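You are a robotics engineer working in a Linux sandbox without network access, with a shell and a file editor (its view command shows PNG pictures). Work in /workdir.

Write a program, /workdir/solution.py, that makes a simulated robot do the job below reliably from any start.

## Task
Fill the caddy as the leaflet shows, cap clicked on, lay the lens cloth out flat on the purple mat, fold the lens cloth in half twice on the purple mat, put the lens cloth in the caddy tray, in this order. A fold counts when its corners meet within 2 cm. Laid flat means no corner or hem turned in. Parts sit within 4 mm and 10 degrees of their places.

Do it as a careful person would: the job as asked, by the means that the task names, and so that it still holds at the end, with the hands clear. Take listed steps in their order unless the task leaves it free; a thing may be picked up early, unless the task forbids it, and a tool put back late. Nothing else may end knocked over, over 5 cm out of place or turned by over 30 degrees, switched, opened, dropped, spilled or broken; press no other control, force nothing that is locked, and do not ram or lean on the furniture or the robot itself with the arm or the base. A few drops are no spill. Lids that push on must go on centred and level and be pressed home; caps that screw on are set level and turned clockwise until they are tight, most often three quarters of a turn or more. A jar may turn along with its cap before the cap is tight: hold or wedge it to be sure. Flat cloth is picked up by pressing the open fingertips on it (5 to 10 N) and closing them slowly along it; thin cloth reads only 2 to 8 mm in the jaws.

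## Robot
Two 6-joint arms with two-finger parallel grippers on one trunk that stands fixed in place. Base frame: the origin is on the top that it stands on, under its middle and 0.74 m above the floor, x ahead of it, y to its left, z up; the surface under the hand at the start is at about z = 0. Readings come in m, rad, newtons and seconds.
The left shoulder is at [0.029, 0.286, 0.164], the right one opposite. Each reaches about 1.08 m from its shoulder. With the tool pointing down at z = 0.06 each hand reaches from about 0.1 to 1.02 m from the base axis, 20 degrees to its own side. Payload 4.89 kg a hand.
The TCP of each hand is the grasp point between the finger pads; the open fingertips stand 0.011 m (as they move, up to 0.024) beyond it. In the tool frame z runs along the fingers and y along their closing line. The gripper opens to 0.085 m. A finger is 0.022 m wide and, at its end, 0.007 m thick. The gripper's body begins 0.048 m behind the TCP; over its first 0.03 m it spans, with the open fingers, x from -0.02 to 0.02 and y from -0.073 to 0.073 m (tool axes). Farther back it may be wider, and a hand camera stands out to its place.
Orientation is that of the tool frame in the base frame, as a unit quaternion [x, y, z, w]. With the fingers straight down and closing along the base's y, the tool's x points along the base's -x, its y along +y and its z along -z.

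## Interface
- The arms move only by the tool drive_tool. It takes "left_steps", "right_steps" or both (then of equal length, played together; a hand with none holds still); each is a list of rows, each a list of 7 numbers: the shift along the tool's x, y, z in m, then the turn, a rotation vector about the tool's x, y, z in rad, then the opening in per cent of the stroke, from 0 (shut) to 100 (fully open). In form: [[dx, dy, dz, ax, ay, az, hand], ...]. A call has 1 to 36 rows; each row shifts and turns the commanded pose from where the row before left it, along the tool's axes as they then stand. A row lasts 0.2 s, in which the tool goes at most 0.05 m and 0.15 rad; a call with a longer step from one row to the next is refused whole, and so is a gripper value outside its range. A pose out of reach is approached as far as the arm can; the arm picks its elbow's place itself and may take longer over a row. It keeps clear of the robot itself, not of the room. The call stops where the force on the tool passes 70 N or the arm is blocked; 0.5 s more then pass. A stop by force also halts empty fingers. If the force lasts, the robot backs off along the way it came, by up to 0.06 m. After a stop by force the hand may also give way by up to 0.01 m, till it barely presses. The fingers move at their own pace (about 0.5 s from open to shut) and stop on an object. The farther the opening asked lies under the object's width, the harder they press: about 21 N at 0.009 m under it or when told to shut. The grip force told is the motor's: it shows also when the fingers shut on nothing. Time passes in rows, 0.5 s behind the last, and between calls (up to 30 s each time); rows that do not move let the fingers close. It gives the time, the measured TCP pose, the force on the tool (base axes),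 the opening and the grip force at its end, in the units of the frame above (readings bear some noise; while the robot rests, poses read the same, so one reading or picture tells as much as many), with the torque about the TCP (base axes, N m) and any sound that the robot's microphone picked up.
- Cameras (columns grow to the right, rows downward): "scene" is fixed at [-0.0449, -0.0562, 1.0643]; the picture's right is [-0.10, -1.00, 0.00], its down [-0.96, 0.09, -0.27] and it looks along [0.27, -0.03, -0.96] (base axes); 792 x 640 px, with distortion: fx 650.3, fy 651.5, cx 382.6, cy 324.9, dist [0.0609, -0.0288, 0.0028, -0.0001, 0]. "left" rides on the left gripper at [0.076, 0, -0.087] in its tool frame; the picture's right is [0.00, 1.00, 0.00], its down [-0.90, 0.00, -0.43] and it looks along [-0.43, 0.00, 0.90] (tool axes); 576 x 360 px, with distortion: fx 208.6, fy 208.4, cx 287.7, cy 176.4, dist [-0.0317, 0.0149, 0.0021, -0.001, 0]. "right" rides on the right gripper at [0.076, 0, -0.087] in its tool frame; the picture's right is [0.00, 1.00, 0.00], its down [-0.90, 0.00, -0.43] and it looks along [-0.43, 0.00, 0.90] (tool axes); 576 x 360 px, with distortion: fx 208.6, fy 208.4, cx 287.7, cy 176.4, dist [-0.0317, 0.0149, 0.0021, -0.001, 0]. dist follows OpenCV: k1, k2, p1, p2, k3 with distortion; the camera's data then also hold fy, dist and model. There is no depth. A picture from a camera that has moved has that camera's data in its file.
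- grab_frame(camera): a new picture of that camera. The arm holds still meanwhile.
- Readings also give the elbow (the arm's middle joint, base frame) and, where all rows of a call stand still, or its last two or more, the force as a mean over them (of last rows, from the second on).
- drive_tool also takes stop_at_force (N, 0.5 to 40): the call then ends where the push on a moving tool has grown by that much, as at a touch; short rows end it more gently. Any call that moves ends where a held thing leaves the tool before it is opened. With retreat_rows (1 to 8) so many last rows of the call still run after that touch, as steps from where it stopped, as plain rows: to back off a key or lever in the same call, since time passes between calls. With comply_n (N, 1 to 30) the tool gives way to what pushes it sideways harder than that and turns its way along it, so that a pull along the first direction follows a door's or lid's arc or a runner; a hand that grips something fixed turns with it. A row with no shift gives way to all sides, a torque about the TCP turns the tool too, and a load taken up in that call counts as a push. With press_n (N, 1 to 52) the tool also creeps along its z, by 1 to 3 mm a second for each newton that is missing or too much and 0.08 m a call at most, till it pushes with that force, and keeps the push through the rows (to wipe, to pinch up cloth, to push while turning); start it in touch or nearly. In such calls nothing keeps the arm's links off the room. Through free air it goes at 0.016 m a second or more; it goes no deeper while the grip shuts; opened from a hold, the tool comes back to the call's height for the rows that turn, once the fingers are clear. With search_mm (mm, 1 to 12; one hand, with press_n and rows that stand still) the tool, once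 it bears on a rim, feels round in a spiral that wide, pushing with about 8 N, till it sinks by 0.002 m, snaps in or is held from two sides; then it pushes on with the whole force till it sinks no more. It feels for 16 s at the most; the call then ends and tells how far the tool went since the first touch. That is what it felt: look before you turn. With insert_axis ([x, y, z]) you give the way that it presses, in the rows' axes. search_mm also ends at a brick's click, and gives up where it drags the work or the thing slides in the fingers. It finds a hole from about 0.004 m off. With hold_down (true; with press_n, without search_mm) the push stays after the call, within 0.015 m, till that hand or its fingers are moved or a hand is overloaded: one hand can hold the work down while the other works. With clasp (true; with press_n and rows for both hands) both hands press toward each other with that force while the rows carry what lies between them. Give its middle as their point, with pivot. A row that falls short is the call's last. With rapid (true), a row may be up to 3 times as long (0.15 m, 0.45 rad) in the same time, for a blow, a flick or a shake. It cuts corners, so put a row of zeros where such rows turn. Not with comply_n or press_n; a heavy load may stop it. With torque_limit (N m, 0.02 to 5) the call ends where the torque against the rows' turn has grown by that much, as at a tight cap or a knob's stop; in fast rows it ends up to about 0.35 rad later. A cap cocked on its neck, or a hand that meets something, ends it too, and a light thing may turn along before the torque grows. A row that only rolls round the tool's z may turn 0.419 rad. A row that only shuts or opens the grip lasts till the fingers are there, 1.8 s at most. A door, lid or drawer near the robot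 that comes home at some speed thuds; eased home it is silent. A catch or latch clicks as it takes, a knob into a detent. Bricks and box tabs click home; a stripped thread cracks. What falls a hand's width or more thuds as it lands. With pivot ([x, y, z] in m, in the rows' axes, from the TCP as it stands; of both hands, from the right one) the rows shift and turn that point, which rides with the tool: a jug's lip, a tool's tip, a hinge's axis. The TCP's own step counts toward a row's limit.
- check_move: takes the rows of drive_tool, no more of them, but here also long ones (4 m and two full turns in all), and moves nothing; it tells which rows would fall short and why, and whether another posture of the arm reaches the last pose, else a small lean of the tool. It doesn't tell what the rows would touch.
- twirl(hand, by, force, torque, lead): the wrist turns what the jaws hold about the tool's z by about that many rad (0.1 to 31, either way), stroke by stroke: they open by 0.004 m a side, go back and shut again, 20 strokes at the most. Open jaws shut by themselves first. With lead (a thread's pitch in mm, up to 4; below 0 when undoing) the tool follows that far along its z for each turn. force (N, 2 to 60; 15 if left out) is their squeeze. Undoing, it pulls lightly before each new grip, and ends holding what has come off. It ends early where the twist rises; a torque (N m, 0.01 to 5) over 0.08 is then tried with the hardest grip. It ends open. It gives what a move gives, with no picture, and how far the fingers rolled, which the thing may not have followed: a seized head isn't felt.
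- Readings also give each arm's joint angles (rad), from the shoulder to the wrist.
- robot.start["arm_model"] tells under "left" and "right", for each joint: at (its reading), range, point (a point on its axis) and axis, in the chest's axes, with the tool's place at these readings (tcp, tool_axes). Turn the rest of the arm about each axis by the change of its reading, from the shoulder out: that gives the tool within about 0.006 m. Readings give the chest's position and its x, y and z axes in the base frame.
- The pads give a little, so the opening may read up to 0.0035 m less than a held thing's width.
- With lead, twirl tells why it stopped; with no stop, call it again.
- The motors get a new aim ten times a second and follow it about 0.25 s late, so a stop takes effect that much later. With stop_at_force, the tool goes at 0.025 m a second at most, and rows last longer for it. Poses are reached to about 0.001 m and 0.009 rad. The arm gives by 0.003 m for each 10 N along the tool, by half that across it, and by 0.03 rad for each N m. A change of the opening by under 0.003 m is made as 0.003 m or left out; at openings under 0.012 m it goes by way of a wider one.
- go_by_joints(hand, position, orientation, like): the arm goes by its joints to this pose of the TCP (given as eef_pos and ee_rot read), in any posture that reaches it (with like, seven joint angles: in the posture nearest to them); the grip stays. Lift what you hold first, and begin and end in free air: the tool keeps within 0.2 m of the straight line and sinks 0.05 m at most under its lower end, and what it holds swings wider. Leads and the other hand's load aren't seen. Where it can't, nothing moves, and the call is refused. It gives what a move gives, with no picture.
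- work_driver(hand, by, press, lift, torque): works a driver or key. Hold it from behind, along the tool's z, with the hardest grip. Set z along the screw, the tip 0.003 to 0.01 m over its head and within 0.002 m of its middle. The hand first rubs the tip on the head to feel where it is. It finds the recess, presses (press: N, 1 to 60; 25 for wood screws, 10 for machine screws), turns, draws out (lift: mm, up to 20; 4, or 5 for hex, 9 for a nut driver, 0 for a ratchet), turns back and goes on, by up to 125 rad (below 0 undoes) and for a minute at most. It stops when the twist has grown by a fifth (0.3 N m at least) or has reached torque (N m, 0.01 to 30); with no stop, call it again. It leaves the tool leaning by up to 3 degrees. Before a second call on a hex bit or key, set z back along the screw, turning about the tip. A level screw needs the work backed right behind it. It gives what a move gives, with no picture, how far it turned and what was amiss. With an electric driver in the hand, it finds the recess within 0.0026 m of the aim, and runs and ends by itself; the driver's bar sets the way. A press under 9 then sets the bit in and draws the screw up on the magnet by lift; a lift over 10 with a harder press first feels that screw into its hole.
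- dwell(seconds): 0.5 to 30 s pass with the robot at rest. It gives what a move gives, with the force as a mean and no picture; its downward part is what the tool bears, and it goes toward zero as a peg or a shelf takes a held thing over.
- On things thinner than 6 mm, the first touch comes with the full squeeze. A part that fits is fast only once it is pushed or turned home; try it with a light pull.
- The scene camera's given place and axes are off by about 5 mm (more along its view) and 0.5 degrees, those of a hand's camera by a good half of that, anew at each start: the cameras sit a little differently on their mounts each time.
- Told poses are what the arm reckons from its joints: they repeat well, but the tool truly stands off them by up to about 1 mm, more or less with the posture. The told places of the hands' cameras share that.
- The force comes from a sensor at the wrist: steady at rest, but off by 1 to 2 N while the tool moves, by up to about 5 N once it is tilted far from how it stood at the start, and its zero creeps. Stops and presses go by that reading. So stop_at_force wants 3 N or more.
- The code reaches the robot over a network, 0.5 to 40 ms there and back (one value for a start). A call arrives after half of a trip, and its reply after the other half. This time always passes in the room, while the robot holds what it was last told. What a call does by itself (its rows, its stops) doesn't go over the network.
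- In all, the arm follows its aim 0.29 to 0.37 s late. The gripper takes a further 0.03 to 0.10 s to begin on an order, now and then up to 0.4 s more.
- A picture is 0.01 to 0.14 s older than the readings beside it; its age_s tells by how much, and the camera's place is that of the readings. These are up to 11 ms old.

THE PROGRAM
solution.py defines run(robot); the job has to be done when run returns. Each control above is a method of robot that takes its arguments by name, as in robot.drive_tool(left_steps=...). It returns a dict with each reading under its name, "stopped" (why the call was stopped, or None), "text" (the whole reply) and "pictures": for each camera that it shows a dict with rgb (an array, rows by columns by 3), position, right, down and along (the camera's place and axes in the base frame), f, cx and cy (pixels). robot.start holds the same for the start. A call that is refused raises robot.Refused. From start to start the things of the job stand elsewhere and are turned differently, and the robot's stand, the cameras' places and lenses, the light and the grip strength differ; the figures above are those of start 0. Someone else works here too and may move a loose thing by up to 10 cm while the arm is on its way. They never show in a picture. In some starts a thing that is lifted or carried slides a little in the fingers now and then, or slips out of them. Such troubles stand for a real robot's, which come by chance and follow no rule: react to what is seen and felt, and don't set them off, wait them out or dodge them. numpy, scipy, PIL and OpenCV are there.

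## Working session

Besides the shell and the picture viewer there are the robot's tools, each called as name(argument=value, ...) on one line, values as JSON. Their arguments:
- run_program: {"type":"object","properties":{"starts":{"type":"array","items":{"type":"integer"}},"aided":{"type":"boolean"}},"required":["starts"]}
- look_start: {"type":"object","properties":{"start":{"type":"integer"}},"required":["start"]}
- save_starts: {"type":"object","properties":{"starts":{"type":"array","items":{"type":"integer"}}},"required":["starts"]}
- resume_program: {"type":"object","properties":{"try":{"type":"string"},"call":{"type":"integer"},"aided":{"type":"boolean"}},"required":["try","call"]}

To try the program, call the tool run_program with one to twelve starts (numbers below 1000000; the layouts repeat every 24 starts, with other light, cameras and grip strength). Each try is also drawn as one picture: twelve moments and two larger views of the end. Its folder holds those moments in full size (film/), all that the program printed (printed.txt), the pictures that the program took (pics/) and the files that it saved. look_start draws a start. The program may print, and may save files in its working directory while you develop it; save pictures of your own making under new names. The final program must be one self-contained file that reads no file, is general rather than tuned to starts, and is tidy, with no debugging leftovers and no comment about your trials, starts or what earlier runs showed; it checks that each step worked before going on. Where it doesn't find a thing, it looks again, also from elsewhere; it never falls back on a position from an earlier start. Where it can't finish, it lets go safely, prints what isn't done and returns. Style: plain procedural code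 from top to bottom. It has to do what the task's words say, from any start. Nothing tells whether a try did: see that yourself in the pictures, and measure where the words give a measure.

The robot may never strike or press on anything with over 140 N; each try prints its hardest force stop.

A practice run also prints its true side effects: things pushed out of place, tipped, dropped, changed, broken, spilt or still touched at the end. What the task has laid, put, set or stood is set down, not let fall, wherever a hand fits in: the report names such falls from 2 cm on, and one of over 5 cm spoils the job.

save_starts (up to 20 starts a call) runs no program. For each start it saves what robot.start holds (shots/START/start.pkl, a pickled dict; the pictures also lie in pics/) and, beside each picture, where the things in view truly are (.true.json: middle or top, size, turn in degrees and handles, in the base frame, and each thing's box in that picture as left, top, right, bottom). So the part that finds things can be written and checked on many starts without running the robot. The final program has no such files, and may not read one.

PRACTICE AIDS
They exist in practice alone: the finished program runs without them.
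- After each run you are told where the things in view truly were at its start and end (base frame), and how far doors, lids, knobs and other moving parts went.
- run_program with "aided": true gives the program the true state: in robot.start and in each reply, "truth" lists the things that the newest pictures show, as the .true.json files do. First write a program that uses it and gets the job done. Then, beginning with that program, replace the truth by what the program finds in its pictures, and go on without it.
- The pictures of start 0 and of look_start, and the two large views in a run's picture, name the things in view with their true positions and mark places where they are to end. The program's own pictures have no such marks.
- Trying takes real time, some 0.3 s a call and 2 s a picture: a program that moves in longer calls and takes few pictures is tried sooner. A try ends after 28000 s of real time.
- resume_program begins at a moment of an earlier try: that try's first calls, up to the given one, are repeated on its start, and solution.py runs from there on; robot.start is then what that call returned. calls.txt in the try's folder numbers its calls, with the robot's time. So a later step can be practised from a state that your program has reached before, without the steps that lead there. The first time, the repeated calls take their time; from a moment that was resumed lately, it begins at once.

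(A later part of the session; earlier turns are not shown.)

```bash
cd /workdir; cat src/see.py src/room.py
```

```text
def remounted(pic, mount):
    """The picture with its camera's place and axes corrected by a shift and a turn in the camera's axes."""
    axes = camera_axes(pic)
    right, down, along = Rotation.from_rotvec(mount[3:]).as_matrix().T @ axes
    return {**pic, "position": np.asarray(pic["position"]) + mount[:3] @ axes,
            "right": right, "down": down, "along": along}


def in_sight(pixels):
    """Which pixels of a hand camera lie in the picture and beside the open fingers."""
    u, v = np.abs(pixels[..., 0] - 288), pixels[..., 1]
    limit = np.where(u < 50, 280, 194 + 0.5 * np.maximum(0, u - 100))
    return (u < 284) & (v > 3) & (v < limit)


# ---------------------------------------------------------------- colours

def channels(pic, blur=0.8):
    return cv2.split(cv2.GaussianBlur(pic["rgb"] * pic.get("gain", np.ones(3, np.float32)), (0, 0), blur) + 4)


def grey_gain(pic):
    """The gain of each channel that makes the bare table grey."""
    c = pic["rgb"][:200].reshape(-1, 3).astype(np.float32) + 1
    pale = (c.max(1) < 1.5 * c.min(1)) & (c[:, 1] > 0.97 * np.sqrt(c[:, 0] * c[:, 2])) & (c[:, 1] > 70)
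    return np.median(c[pale, 1:2] / c[pale], axis=0) if pale.any() else np.ones(3, np.float32)


def purple(pic):
    r, g, b = channels(pic)
    return ((g < 0.9 * np.sqrt(r * b)) & (b > 1.05 * r) & (r > 0.88 * g) & (g > 35)).astype(np.float32)


def teal(pic):
    r, g, b = channels(pic)
    return ((r < 0.75 * g) & (b > 0.9 * g) & (b < 1.3 * g) & (g > 30)).astype(np.float32)


def yellow(pic):
    r, g, b = channels(pic)
    return ((b < 0.48 * np.minimum(r, 1.15 * g)) & (g > 35) & (g > 0.76 * r)).astype(np.float32)


def green(pic):
    r, g, b = channels(pic, 0.6)
    return np.clip((g / np.maximum(r, b) - 1.06) / 0.2, 0, 1) * (g > 30)


def blue(pic):
    r, g, b = channels(pic, 0.6)
    return np.clip((b / r - 1.16) / 0.4, 0, 1) * (g > r + 0.12 * (b - r)) * (g < r + 0.65 * (b - r)) * (b > 30)


def largest(mask):
    labels, count = ndimage.label(mask)
    return labels == 1 + np.argmax(np.bincount(labels.ravel())[1:]) if count else mask


def outline_of(mask, grid):
    contours = cv2.findContours(mask.astype(np.uint8), cv2.RETR_EXTERNAL, cv2.CHAIN_APPROX_NONE)[0]
    c = max(contours, key=len)[:, 0]
    return grid[c[:, 1], c[:, 0]]


# ---------------------------------------------------------------- fitting edges

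def placed(place, points):
    """Points given in a thing's own axes, in the base frame; place is x, y and turn."""
    u = way(place[2])
    points = np.asarray(points, float)
    return place[:2] + points[..., :1] * u + points[..., 1:2] * across(u)


def box_edge(middle, size, margin, gap):
    """Points on a rectangle's sides, with their outward normals."""
    points, normals = [], []
    for axis in (0, 1):
        run = np.arange(margin - size[1 - axis] / 2, size[1 - axis] / 2 - margin + 1e-9, gap)
        for sign in (-1, 1):
            n = np.eye(2)[axis] * sign
            points.append(middle + n * size[axis] / 2 + run[:, None] * np.eye(2)[1 - axis])
            normals.append(np.tile(n, (len(run), 1)))
    return np.vstack(points), np.vstack(normals)


def ring_edge(middle, diameter):
    normals = way(np.linspace(0, 2 * np.pi, 24, endpoint=False)).T
    return middle + normals * diameter / 2, normals


def edge_pixels(pic, image, points, normals, z, reach):
    """Where the image falls most steeply along each normal, and whether that is a clear edge."""
    steps = np.linspace(-reach, reach, 41)
    line = points[:, None] + steps[:, None] * normals[:, None]
    level = np.broadcast_to(np.reshape(z, (-1, 1)), line.shape[:2])
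    pixels = project(pic, np.dstack([line, level]))
    fall = -ndimage.gaussian_filter1d(sample(image, pixels), 1.5, axis=1, order=1, mode="nearest")
    peak = fall.max(1)
    weight = np.maximum(fall - 0.6 * peak[:, None], 0) * (np.abs(np.arange(41) - fall.argmax(1)[:, None]) < 8)
    offset = (weight @ steps) / np.maximum(weight.sum(1), 1e-9)
    seen = in_sight(pixels).all(1)
    clear = seen & (np.abs(offset) < 0.8 * reach) & (peak > 0.3 * np.percentile(np.append(peak[seen], 0), 75))
    return project(pic, np.c_[points + offset[:, None] * normals, level[:, 0]]), clear


def edge_misses(pic, pixels, points, normals, z):
    """How far, in pixels, the seen edge lies from the model's."""
    r = rays(pic, pixels)
    depth = (z - pic["position"][2]) / r[:, 2]
    hits = pic["position"][:2] + r[:, :2] * depth[:, None]
    return ((hits - points) * normals).sum(1) * pic["f"] / depth
# ---------------------------------------------------------------- the mat and the caddy

MAT_TOP = 0.002


def mat_edge(mat):
    """The mat's border; mat is x, y, turn, length and width."""
    points, normals = box_edge(np.zeros(2), np.ones(2), 0.06, 0.04)
    return placed(mat[:3], points * mat[3:5]), placed(mat[:3] * [0, 0, 1], normals)


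def rough_box(pic, mask, z):
    """Middle, turn and sides of the rectangle round the largest patch of a colour, or None."""
    grid = plan_grid((0.35, -0.2), (0.4, 0.7), 0.004)
    patch = largest(ndimage.binary_opening(from_above(pic, mask, grid, z) > 0.5, iterations=2))
    if patch.sum() * 0.004 ** 2 < 0.01:
        return None
    middle, size, turn = cv2.minAreaRect(outline_of(patch, grid).astype(np.float32))
    quarters = int(np.round(turn / 90))
    return np.array([*middle, np.radians(turn - 90 * quarters), *(size[::-1] if quarters % 2 else size)])


def calibrate(views, mat):
    """Fit the mat and the mounts of both hand cameras to the mat's border in all the views."""
    def parts(x):
        return x[:5], dict(zip(HANDS, x[5:].reshape(2, 6)))

    def misses(x):
        mat, mounts = parts(x)
        points, normals = mat_edge(mat)
        out = [edge_misses(remounted(pic, mounts[hand]), pixels[ok], points[ok], normals[ok], z[ok]) / 0.4
               for (hand, pic), (pixels, ok, z) in zip(views, found)]
        return np.concatenate(out + [x[5:] / np.tile([0.004] * 3 + [0.006] * 3, 2)])

    x = np.concatenate([mat, S["mount"]["left"], S["mount"]["right"]])
    for reach in (0.02, 0.009, 0.006):
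        mat, mounts = parts(x)
        points, normals = mat_edge(mat)
        found = []
        for hand, raw in views:
            pic = remounted(raw, mounts[hand])
            r, g, b = channels(pic, 0.6)
            z = np.where(((pic["position"][:2] - points) * normals).sum(1) > 0, 0.0, MAT_TOP)
            found.append((*edge_pixels(pic, 0.35 * r + 0.65 * b - 1.1 * g, points, normals, z, reach), z))
        fit = least_squares(misses, x, loss="cauchy", x_scale=0.001)
        x = fit.x
    S["mat"], S["mount"] = parts(x)
    return float(np.median(np.abs(fit.fun)) * 0.4)


CADDY_SIZE = np.array([0.252, 0.196])
CADDY_TOP = 0.02
TRAY = np.array([-0.028, 0.0])
TRAY_SIDE = 0.182
SEATS = {"brush": np.array([0.094, -0.002]), "tube": np.array([0.094, -0.075]), "bottle": np.array([0.094, 0.075])}


def fit_place(pic, place, edges, reaches):
    """Move a flat model till its edges lie on the picture's; gives the place and the share of edges that fit.

    Each edge is an image that falls outward across it, points, normals, and its heights
    where it faces the camera and where it faces away."""
    for reach in reaches:
        found = []
        for image, points, normals, facing_z, away_z in edges:
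            outward = placed(place * [0, 0, 1], normals)
            z = np.where(((pic["position"][:2] - placed(place, points)) * outward).sum(1) > 0, facing_z, away_z)
            pixels, ok = edge_pixels(pic, image, placed(place, points), outward, z, reach)
            found.append((pixels[ok], points[ok], outward[ok], z[ok]))
        pixels, points, outward, z = (np.concatenate(part) for part in zip(*found))
        if len(z) < 12:
            return place, 0.0
        start = place

        def misses(x):
            return np.append(edge_misses(pic, pixels, placed(x, points), outward, z), (x - start) * [20, 20, 2])

        place = least_squares(misses, start, loss="cauchy", f_scale=0.5, x_scale=0.001).x
    return place, float(np.mean(np.abs(misses(place)[:-3]) < 1.2))


def fit_caddy(pic, place):
    """The caddy's place from its border, its tray and the rims of its empty holes."""
    r, g, b = channels(pic, 0.6)
    border = [(g - r, *box_edge(np.zeros(2), CADDY_SIZE, 0.015, 0.008), 0.0, CADDY_TOP)]
    place = fit_place(pic, place, border, (0.016, 0.008, 0.005))[0]
    rims = {"tube": ring_edge(SEATS["tube"], 0.0232), "bottle": ring_edge(SEATS["bottle"], 0.0314),
            "brush": box_edge(SEATS["brush"], np.array([0.016, 0.104]), 0.004, 0.004),
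            "tray": box_edge(TRAY, np.full(2, TRAY_SIDE), 0.008, 0.006)}
    inner = [(-np.log(g), *rim, CADDY_TOP, CADDY_TOP) for name, rim in rims.items() if name not in S["done"]]
    return fit_place(pic, place, border + inner, (0.0035, 0.0025))


def find_caddy(pic):
    """Note the caddy's place if the picture shows all of it."""
    box = rough_box(pic, teal(pic), CADDY_TOP / 2)
    if box is None or np.any(np.abs(box[3:] - CADDY_SIZE) > 0.025):
        return False
    S["caddy"] = fit_caddy(pic, box[:3])[0]
    return True


def raw_picture(hand):
    pic = S["robot"].grab_frame(camera=hand)["pictures"][hand]
    if hand not in S["gain"]:
        S["gain"][hand] = grey_gain(pic)
    return {**pic, "gain": S["gain"][hand]}


def look(hand):
    return remounted(raw_picture(hand), S["mount"][hand])


def on_mat(dx, dy):
    return placed(S["mat"][:3], [dx, dy])


def find_mat():
    """Find the mat and the caddy, and calibrate both hand cameras on the mat."""
    park("left")
    for x, y in ((0.36, -0.12), (0.4, -0.4), (0.36, 0.15), (0.46, -0.2)):
        travel("right", pose([x, y, 0.4], 0.0), 0.3)
        first = raw_picture("right")
        mat = rough_box(first, purple(first), MAT_TOP)
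        if mat is not None and min(mat[3:]) > 0.3:
            break
    else:
        raise Trouble("the purple mat was not found")
    S["mat"] = mat
    views = [("right", first)]
    for dx, dy, z, heading in ((0.0, -0.02, 0.28, -1.57), (0.12, -0.12, 0.12, 0.0), (0.12, 0.14, 0.12, 1.57), (0.0, 0.0, 0.28, 1.57)):
        travel("right", pose([*on_mat(dx, dy), z], heading), 0.12)
        views.append(("right", raw_picture("right")))
    if calibrate(views, mat) > 0.5:
        raise Trouble("the mat's border does not fit the pictures")
    S["views"] = views
    if not any(find_caddy(remounted(raw, S["mount"]["right"])) for _, raw in views):
        search_caddy()


def search_caddy():
    for dx, dy in ((0.0, -0.25), (0.05, -0.15), (0.05, -0.35)):
        travel("right", pose([*on_mat(dx, dy), 0.36], 0.0), 0.2)
        if find_caddy(look("right")):
            return
    raise Trouble("the caddy was not found")
```

```bash
cd /workdir; cat src/find.py src/parts.py; cat plan.py mont.py dev.py multi.sh
```

```text
# ---------------------------------------------------------------- finding the parts

# radius, height, and for the upright parts their coloured bands (colour, from z, to z)
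PARTS = {
    "brush": {"radius": 0.0065, "height": 0.013, "grasp": 0.027},
    "tube": {"radius": 0.011, "height": 0.072, "grasp": 0.066, "bands": [(green, 0.005, 0.021), (green, 0.053, 0.063)]},
    "bottle": {"radius": 0.015, "height": 0.099, "grasp": 0.07, "bands": [(blue, 0.051, 0.063)]},
    "cap": {"radius": 0.011, "height": 0.025, "grasp": 0.028, "bands": [(blue, 0.002, 0.025)]},
}


def upright_sightings(pic, name, foot=0.0):
    """Places where a patch of the picture has the colour and the size of the part's band."""
    radius, found = PARTS[name]["radius"], []
    for colour, low, high in PARTS[name]["bands"]:
        weight = colour(pic)
        labels, count = ndimage.label(weight > 0)
        patches = np.arange(1, count + 1)
        areas = ndimage.sum(weight, labels, patches)
        middles = np.reshape(ndimage.center_of_mass(weight, labels, patches), (-1, 2))[:, ::-1]
        keep = (areas > 6) & in_sight(middles)
        for area, ray in zip(areas[keep], rays(pic, middles[keep])):
            if ray[2] > -0.2:
                continue
            depth = (foot + (low + high) / 2 - pic["position"][2]) / ray[2]
            slant = unit(ray)
            face = 2 * radius * (high - low) * np.linalg.norm(slant[:2])
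            xy = pic["position"][:2] + ray[:2] * depth
            if high < PARTS[name]["height"]:
                xy += 0.95 * radius * unit(ray[:2])
            else:
                face -= np.pi * radius ** 2 * slant[2]
            size = area / (face * (pic["f"] / depth) ** 2 * np.linalg.norm(ray))
            if 0.4 < size < 1.7:
                found.append(np.array([*xy, size]))
    return found


def brush_sightings(pic, middle, half, foot=0.0):
    """Places and turns of a dark bar with a tan tip."""
    cell = 0.002
    grid = plan_grid(middle, half, cell)
    pixels = project(pic, np.dstack([grid, np.full(grid.shape[:2], foot + 0.008)]))
    r, g, b = (sample(c, pixels, 1.0) for c in channels(pic, 0.6))
    seen = in_sight(pixels)
    bright = ndimage.maximum_filter(cv2.blur(np.maximum(g, b), (3, 3)), 15)
    dark = seen * np.clip((0.62 - np.maximum.reduce([r, g, b]) / bright) / 0.15, 0, 1)
    tan = seen * np.clip((r / b - 1.25) / 0.3, 0, 1) * (r > 1.15 * g)
    cells = np.argwhere((cv2.blur(dark, (3, 3)) > 0.7) & (ndimage.maximum_filter(tan, 45) > 0.5))
    turns = np.radians(np.arange(0, 360, 6))

    def mean_of(image, alongs, acrosses):
        spots = np.array([[placed(np.array([0, 0, turn]), [s, t]) for s in alongs for t in acrosses] for turn in turns])
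        index = cells[:, None, None] + np.round(spots / cell).astype(int) + 32
        return np.pad(image, 32)[index[..., 0], index[..., 1]].mean(-1)

    handle, tip = np.linspace(-0.047, 0.019, 7), (0.036, 0.041, 0.046)
    score = (0.7 * (mean_of(dark, handle, (-0.003, 0.003)) - mean_of(dark, handle[::2], (-0.017, 0.017)) / 2
                    - mean_of(dark, (-0.058, 0.028), (0.0,)) / 2)
             + 0.3 * (mean_of(tan, tip, (-0.003, 0.003)) - mean_of(tan, tip, (-0.015, 0.015)) / 2))
    found = []
    for i in sorted(np.flatnonzero(score.max(1) > 0.86), key=lambda i: -score[i].max()):
        if all(dist(grid[tuple(cells[i])], other[:2]) > 0.04 for other in found):
            found.append(np.array([*grid[tuple(cells[i])], turns[score[i].argmax()], score[i].max()]))
    return found


def fit_brush(pic, place, foot=0.0):
    """The brush's place from the edges of its dark handle."""
    points, normals = box_edge(np.array([-0.014, 0.0]), np.array([0.072, 0.013]), 0.003, 0.002)
    ferrule = normals[:, 0] > 0.5
    edge = (-channels(pic, 0.6)[1], points, normals, foot + np.where(ferrule, 0.013, 0.002), foot + np.where(ferrule, 0.013, 0.011))
    return fit_place(pic, place, [edge], (0.005, 0.003))


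def sightings(pic, name, middle, half, foot=0.0):
    if name == "brush":
        return brush_sightings(pic, middle, half, foot)
    return [s for s in upright_sightings(pic, name, foot) if np.all(np.abs(s[:2] - middle) < half)]


def sight_near(pic, name, xy, within, foot=0.0):
    """The part's place in the picture, if it is within that distance of xy."""
    seen = [s for s in sightings(pic, name, xy, (within + 0.07,) * 2, foot) if dist(s[:2], xy) < within]
    if not seen:
        return None
    nearest = min(seen, key=lambda s: dist(s[:2], xy))
    if name == "brush":
        place, share = fit_brush(pic, nearest[:3], foot)
        return place if share > 0.5 else None
    return np.array([*np.mean([s[:2] for s in seen if dist(s[:2], nearest[:2]) < 0.006], axis=0), 0.0])


def agreed_place(name, views):
    """The place at which the most views show the part, if at least two do."""
    best, place = 1.0, None
    for guess in (s for view in views for s in view):
        alike = [min(view, key=lambda s: dist(s[:2], guess[:2])) for view in views if view]
        alike = [s for s in alike if dist(s[:2], guess[:2]) < 0.009]
        support = sum(min(s[-1], 1.0) for s in alike)
        if len(alike) > 1 and support > best:
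            best, place = support, np.array([*np.mean([s[:2] for s in alike], axis=0), guess[2] * (name == "brush")])
    return place


def cloth_cells(pic, z=0.015, cell=0.003):
    """Places in plan that the picture shows covered by the cloth."""
    grid = plan_grid((0.25, -0.1), (0.5, 0.65), cell)
    return grid[largest(from_above(pic, yellow(pic), grid, z) > 0.5)]


def survey_stands():
    """Poses to look from: first across the table beside the mat, then down on the cloth, then from the other sides."""
    for dx, dy, heading in ((0.17, 0.04, 1.57), (0.02, 0.04, 1.57), (-0.12, 0.1, 1.75)):
        yield pose([*on_mat(dx, dy), 0.25], heading, 0.4 * way(heading))
    if len(S["cloth"]):
        middle = S["cloth"].mean(0)
        for heading, shift in ((2.6, (0.05, 0.0)), (1.6, (0.07, 0.03)), (2.0, (0.09, -0.02))):
            yield pose([*(middle + shift), 0.2], heading)
    for dx, dy, heading in ((0.1, 0.18, 1.0), (0.1, 0.3, -1.57), (-0.1, 0.3, -1.57), (0.05, 0.0, 0.0), (0.0, -0.05, -1.57)):
        yield pose([*on_mat(dx, dy), 0.25], heading, 0.3 * way(heading))


def survey(names):
    """Look over the table, from more places if need be, till the parts are found; gives those that are not."""
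    park("left")
    views, missing, S["cloth"] = {name: [] for name in names}, list(names), []
    for count, stand in enumerate(survey_stands()):
        if count >= 3 and shortfall({"right": route_to("right", stand, 0.2)}):
            continue
        travel("right", stand, 0.2, grip=STROKE)
        pic = look("right")
        if count == 2:
            S["cloth"] = cloth_cells(pic)
        for name in missing:
            views[name].append([s for s in sightings(pic, name, on_mat(-0.05, 0.0), (0.38, 0.46))
                                if all(dist(s[:2], seat_of(done)[:2]) > 0.04 for done in S["done"])])
        if count >= 2:
            found = {name: agreed_place(name, views[name]) for name in missing}
            S["parts"].update({name: place for name, place in found.items() if place is not None})
            missing = [name for name, place in found.items() if place is None]
            if not missing:
                break
    return missing
# ---------------------------------------------------------------- filling the caddy

CARRY = 0.19            # a carried part passes over all the others at this height
FLOORS = {"brush": 0.0155, "tube": 0.004, "bottle": 0.004, "cap": 0.0815}


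def jaw_opening(name):
    return 2 * PARTS[name]["radius"] + 0.013


def hand_clearance(q, opening, name=None):
    """The least gap in plan between the hand at this pose and the parts other than the named one."""
    half = opening / 2
    # each block of the hand: height of its underside over the TCP, reach back and ahead, half width
    blocks = [(-0.024, -0.012, 0.012, half + 0.012), (0.008, -0.02, 0.02, half + 0.034),
              (0.04, -0.04, 0.04, half + 0.036), (0.068, -0.1, 0.04, 0.04)]
    gap = 0.015
    for other, place in S["parts"].items():
        if other == name:
            continue
        spine = placed(place, [[s, 0.0] for s in (np.linspace(-0.045, 0.045, 7) if other == "brush" else [0.0])])
        s, t = (spine - q[:2]) @ way(q[3]), np.abs((spine - q[:2]) @ across(way(q[3])))
        for under, back, ahead, side in blocks:
            if q[2] + under < PARTS[other]["height"] + 0.003:
                out = np.c_[np.maximum(back - s, s - ahead), t - side]
                apart = np.linalg.norm(np.maximum(out, 0), axis=1) + np.minimum(out.max(1), 0)
                gap = min(gap, apart.min() - PARTS[other]["radius"])
    return gap


def cloth_under_fingers(q, name):
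    """The share of the fingers' landing places that the cloth covers."""
    if q[2] > 0.06 or not len(S["cloth"]):
        return 0.0
    s, t = (S["cloth"] - q[:2]) @ way(q[3]), (S["cloth"] - q[:2]) @ across(way(q[3]))
    return np.sum((np.abs(s) < 0.013) & (np.abs(t) < jaw_opening(name) / 2 + 0.01)) * 0.003 ** 2 / (0.026 * 0.034)


def grasp_pose(name, place, heading, along=0.0):
    return pose([*placed(place, [along, 0.0]), PARTS[name]["grasp"]], heading)


def viewing_pose(name, grasp):
    back = {"brush": 0.0, "cap": -0.02}.get(name, 0.03)
    return pose([*(grasp[:2] - back * way(grasp[3])), 0.14], grasp[3])


def choose_grasp(hand, name):
    """The heading and the point along the part with the most room, among those that the arm can take."""
    place = S["parts"][name]
    if name == "brush":
        options = [(place[2] + turn, along) for turn in (0.0, np.pi) for along in (-0.01, 0.005, -0.025)]
    else:
        options = [(heading, 0.0) for heading in np.radians(np.arange(0, 360, 15))]

    def merit(option):
        q = grasp_pose(name, place, *option)
        return (hand_clearance(q, jaw_opening(name), name) - 0.03 * cloth_under_fingers(q, name)
                - 0.001 * abs(roll_of(hand, q)) - 0.1 * abs(option[1] + 0.01))

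    for option in sorted(options, key=merit, reverse=True):
        q = grasp_pose(name, place, *option)
        if abs(roll_of(hand, q)) < ROLL_RANGE - 0.1 and not shortfall(
                {hand: route_to(hand, viewing_pose(name, q), 0.14) + [at_height(q, 0.14), q, at_height(q, CARRY)]}):
            return option
    return None


def holds(hand, name):
    return abs(width(hand) - 2 * PARTS[name]["radius"]) < 0.004


def hover_over(hand, name):
    """Come over the part and follow it if it has been moved; gives the grasp pose, or None."""
    park(OTHER[hand])
    option = None
    for _ in range(5):
        old, option = S["parts"][name], option or choose_grasp(hand, name)
        if option is None:
            return None
        travel(hand, viewing_pose(name, grasp_pose(name, old, *option)), 0.14, grip=STROKE)
        pic = look(hand)
        place = sight_near(pic, name, old[:2], 0.13, S["feet"].get(name, 0.0))
        debug_part(name, old, place)
        if place is None:
            del S["parts"][name]
            return None
        S["parts"][name], S["cloth"] = place, cloth_cells(pic)
        q = grasp_pose(name, place, option[0] + place[2] - old[2], option[1])
        if dist(place[:2], old[:2]) > 0.008 or abs(wrap(place[2] - old[2])) > 0.15:
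            option = None
        elif cloth_under_fingers(q, name) < 0.1 or (better := choose_grasp(hand, name)) in (option, None):
            return q
        else:
            option = better
    return q if option else None


def take(hand, name):
    """Pick the part up; gives how it sits in the hand (ahead, slid down, turn), or None."""
    q = hover_over(hand, name)
    if q is None:
        return None
    foot = S["feet"].pop(name, 0.0)
    q[2] += foot
    log("clearance %.3f cloth %.2f" % (hand_clearance(q, jaw_opening(name), name), cloth_under_fingers(q, name)))
    go(hand, at_height(q, 0.14), at_height(q, q[2] + 0.015), grip=jaw_opening(name))
    go(hand, q, step=0.01)
    still([hand], [0.0, 0.0])
    say("shut")
    if holds(hand, name):
        place = None if name == "brush" else sight_near(look(hand), name, S["parts"][name][:2], 0.02, foot)
        place = S["parts"][name] if place is None else place
        debug_part(name, S["parts"][name], place)
        q = here(hand)
        go(hand, at_height(q, q[2] + 0.025), at_height(q, CARRY))
        if holds(hand, name):
            return np.array([(place[:2] - q[:2]) @ way(q[3]), 0.0, np.pi * np.round((place[2] - q[3]) / np.pi)])
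    let_go(hand, name)
    return None


def let_go(hand, name):
    still([hand], [jaw_opening(name)] * 2)
    go(hand, shifted(hand, [0, 0, 0.02]), at_height(here(hand), max(0.15, here(hand)[2] + 0.04)))


def pose_for(name, held, place, foot):
    """The hand's pose that puts the part that it holds at this place."""
    heading = place[2] - held[2] * (name == "brush")
    return pose([*(place[:2] - held[0] * way(heading)), foot + PARTS[name]["grasp"] + held[1]], heading)


def slide_in_hand(pic, hand, name, held):
    """How far an upright part has slid down in the fingers since it was taken."""
    q = here(hand)
    axis = q[:2] + held[0] * way(q[3])
    best, slide = 0.004, 0.0
    for drop in np.arange(0.0, 0.02, 0.002) if name != "brush" else []:
        place = sight_near(pic, name, axis, 0.015, q[2] - PARTS[name]["grasp"] - drop)
        if place is not None and dist(place[:2], axis) < best:
            best, slide = dist(place[:2], axis), drop
    return slide


def set_aside(hand, name, held):
    """Stand the held part on the mat, where both hands reach it."""
    spots = [on_mat(dx, dy) for dy in (0.1, 0.0) for dx in (0.03, 0.12, -0.06)]
    spot = next(s for s in spots if all(dist(s, p[:2]) > 0.08 for n, p in S["parts"].items() if n != name))
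    place = np.array([*spot, -np.pi / 2 * SIDE[hand] + held[2] * (name == "brush")])
    q = pose_for(name, held, place, MAT_TOP)
    travel(hand, at_height(q, q[2] + 0.02), CARRY)
    go(hand, at_height(q, q[2] - 0.003), step=0.004, stop_at_force=3.0)
    let_go(hand, name)
    S["parts"][name] = place * [1, 1, name == "brush"]


def seat_of(name):
    turn = S["caddy"][2] - np.pi / 2 * (name == "brush")
    return np.array([*placed(S["caddy"], SEATS["bottle" if name == "cap" else name]), turn])


def view_caddy(turn=0.0):
    """A picture of the row of seats from in front of it, with the caddy's place brought up to date."""
    for _ in range(3):
        travel("right", pose([*placed(S["caddy"], [0.13, 0.036 * np.sin(turn)]), 0.15], S["caddy"][2] + turn), CARRY)
        pic = look("right")
        place, share = fit_caddy(pic, S["caddy"])
        log("caddy", np.round(place, 4), "%.2f" % share)
        if share > 0.6:
            S["caddy"] = place
            return pic
        search_caddy()
    raise Trouble("the caddy's seats were not found")


def put_in(name, held):
    """Bring the held part over its seat and lower it in; tells whether it went down all the way."""
    pic = view_caddy(-np.pi / 2 - held[2] if name == "brush" else 0.0)
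    held[1] = slide_in_hand(pic, "right", name, held)
    log("slide", held)
    rim = FLOORS["bottle"] + PARTS["bottle"]["height"] if name == "cap" else CADDY_TOP
    q = pose_for(name, held, seat_of(name), FLOORS[name])
    sunk = q[2] + {"brush": 0.003, "cap": 0.016}.get(name, 0.007)
    for _ in range(2):
        travel("right", pose_for(name, held, seat_of(name), rim + 0.014), 0.15)
        if not holds("right", name):
            return False
        say("down", go("right", at_height(q, q[2] - 0.004), step=0.004, stop_at_force=4.0))
        if name == "cap" and here("right")[2] < sunk:
            still(["right"], [0.0] * 4, press_n=14)
        elif here("right")[2] > sunk:
            touched = here("right")[2]
            say("search", still(["right"], [0.0] * 3, press_n=8, search_mm=4))
            if here("right")[2] < touched - 0.012:
                return True
        if here("right")[2] < sunk:
            return True
    return False


def sits_well(name):
    pic = view_caddy()
    seat = seat_of(name)
    place = sight_near(pic, name, seat[:2], 0.03, FLOORS[name])
    log("sits", name, None if place is None else np.round(1000 * (place - seat)[:2], 1))
    if place is None:
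        return False
    S["parts"][name], S["feet"][name] = place, FLOORS[name]
    if name == "brush":
        return dist(place[:2], seat[:2]) < 0.003 and abs(wrap(place[2] - seat[2])) < 0.05
    return dist(place[:2], seat[:2]) < 0.007


def press_cap():
    """Press the cap home with the shut fingertips; tells whether it was heard to snap."""
    top = pose([*seat_of("cap")[:2], FLOORS["cap"] + PARTS["cap"]["height"] + 0.024], S["caddy"][2])
    travel("right", at_height(top, top[2] + 0.02), 0.16, grip=0.0)
    still(["right"], [0.0])
    go("right", at_height(top, top[2] + 0.003), step=0.01)
    for push in (25, 38, 50):
        say("press", still(["right"], [0.0] * 7, press_n=push))
        if S["snapped"]:
            break
    go("right", at_height(top, 0.17))
    return S["snapped"]


def fill_caddy():
    survey(list(PARTS))
    say("surveyed")
    for name in PARTS:
        for attempt in range(6):
            if name not in S["parts"] and survey([name]):
                raise Trouble(f"the {name} was not found")
            hand = "right" if in_reach("right", S["parts"][name]) else "left"
            held = take(hand, name)
            S["snapped"] = False
            if held is None:
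                continue
            if hand == "right" and put_in(name, held):
                let_go(hand, name)
                S["done"].append(name)
                if name == "cap":
                    press_cap()
                if sits_well(name):
                    break
                S["done"].remove(name)
            elif holds(hand, name):
                set_aside(hand, name, held)
        else:
            raise Trouble(f"the {name} could not be put in its place")
# plan.py RUNPREFIX tag cols [size]: plan views of the cloth with true corners
exec(open('dev.py').read())
ims=[]; size=int(sys.argv[4]) if len(sys.argv)>4 else 380; cols=int(sys.argv[3])
for d in (runs(sys.argv[1]) if '/' not in sys.argv[1] else sys.argv[1].split(',')):
    fs=sorted(glob.glob(d+'/state_*.pkl')); mat=pickle.load(open(fs[-1],'rb'))['mat']
    row=[]
    for n,p,t,r in pics(d,''):
        if not any(k in n for k in sys.argv[2].split(',')): continue
        c=tr(t,'lens cloth'); cell=0.42/size
        m=mat[:2].copy()
        if 'tray' in n: m+=[-0.05,-0.29]
        g=plan_grid(m,(0.21,0.21),cell)[:size,:size]
        im=from_above(p,p['rgb'],g,0.004).copy()
        if c:
            for k in c['own_corners']:
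                ij=((np.array(k[:2])-g[0,0])/cell).astype(int); cv2.circle(im,(int(ij[1]),int(ij[0])),2,(255,0,0),-1)
        cv2.putText(im,d.split('start')[-1]+':'+n[:3]+(' %.2f'%c['lies_open'] if c else ''),(3,14),0,0.5,(255,0,0),1)
        row.append(im)
    if len(sys.argv)>5: row=eval('row['+sys.argv[5]+']')
    while len(row)%cols and '/' not in sys.argv[1]: row.append(np.zeros((size,size,3),np.uint8))
    ims+=row
show(ims,cols)
import sys,glob,pickle,cv2,numpy as np,os
# usage: mont.py run [cols] [scale] [from] [to]
run=sys.argv[1]; cols=int(sys.argv[2]) if len(sys.argv)>2 else 3; sc=float(sys.argv[3]) if len(sys.argv)>3 else 1
d=sorted(glob.glob(f'runs/{run}*'))[0]
fs=sorted(glob.glob(d+'/v*.pkl'))
if len(sys.argv)>4:
    if sys.argv[4][0].isdigit() and len(sys.argv)>5: fs=[f for f in fs if int(sys.argv[4])<=int(os.path.basename(f)[1:4])<=int(sys.argv[5])]
    else: fs=[f for f in fs if any(k in os.path.basename(f) for k in sys.argv[4].split(','))]
W,H=int(576*sc),int(360*sc); ims=[]
for f in fs:
    im=pickle.load(open(f,'rb'))[0]['rgb'][:,:,::-1]
    s=min(W/im.shape[1],H/im.shape[0]); im=cv2.resize(im,(int(im.shape[1]*s),int(im.shape[0]*s)),interpolation=cv2.INTER_AREA if s<1 else cv2.INTER_CUBIC)
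    c=np.zeros((H,W,3),np.uint8); c[:im.shape[0],:im.shape[1]]=im[:H,:W]
    cv2.putText(c,os.path.basename(f)[1:-4],(3,14),0,0.5,(0,0,255),1); ims.append(c)
while len(ims)%cols: ims.append(np.zeros((H,W,3),np.uint8))
cv2.imwrite('view/a.png',np.vstack([np.hstack(ims[i:i+cols]) for i in range(0,len(ims),cols)]))
import pickle,glob,sys,os,json
for _f in ('motion','cam','see','room','find'): exec(open(f'src/{_f}.py').read())
def load(d,tag):
    return pickle.load(open(sorted(glob.glob(f'{d}/v*{tag}*.pkl'))[0],'rb'))
def tr(t,name):
    for x in t or []:
        if x['name']==name: return x
def runs(p): return sorted(glob.glob(f'runs/{p}_*'),key=lambda f:int(f.split('start')[-1].split('_')[0]))
def show(ims,cols,name='view/a.png'):
    ims=list(ims); H=max(i.shape[0] for i in ims); W=max(i.shape[1] for i in ims)
    out=[]
    for i in ims:
        if i.ndim==2: i=np.dstack([i]*3)
        c=np.zeros((H,W,3),np.uint8); c[:i.shape[0],:i.shape[1]]=np.clip(i,0,255); out.append(c)
    while len(out)%cols: out.append(np.zeros((H,W,3),np.uint8))
    cv2.imwrite(name,np.vstack([np.hstack(out[i:i+cols]) for i in range(0,len(out),cols)])[:,:,::-1])
NM={'brush':'dust brush','tube':'swab tube','bottle':'mist bottle','cap':'mist bottle cap'}
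def pics(d,tag=''):
    for f in sorted(glob.glob(f'{d}/v*{tag}*.pkl')):
        p,t,r=pickle.load(open(f,'rb'))
        yield os.path.basename(f)[1:-4],(remounted(p,p['mount']) if p.get('mount') is not None else p),t,r
#!/bin/bash
# multi.sh RUNPREFIX cols scale [filter...] : one montage of all starts of a run
p=$1; shift; rm -f view/r_*
for d in $(ls -d runs/${p}_* | sort -V); do python3 mont.py $(basename $d) "$@" 2>/dev/null && python3 -c "
import cv2
im=cv2.imread('view/a.png'); cv2.putText(im,'$(basename $d | cut -d_ -f2)',(3,40),0,0.7,(255,255,0),2); cv2.imwrite('view/r_$(basename $d).png',im)"; done
python3 -c "
import cv2,glob,numpy as np
ims=[cv2.imread(f) for f in sorted(glob.glob('view/r_*.png'),key=lambda f:int(f.split('start')[-1][:-4].split('_')[0]))]
cv2.imwrite('view/a.png',np.vstack(ims))"
```

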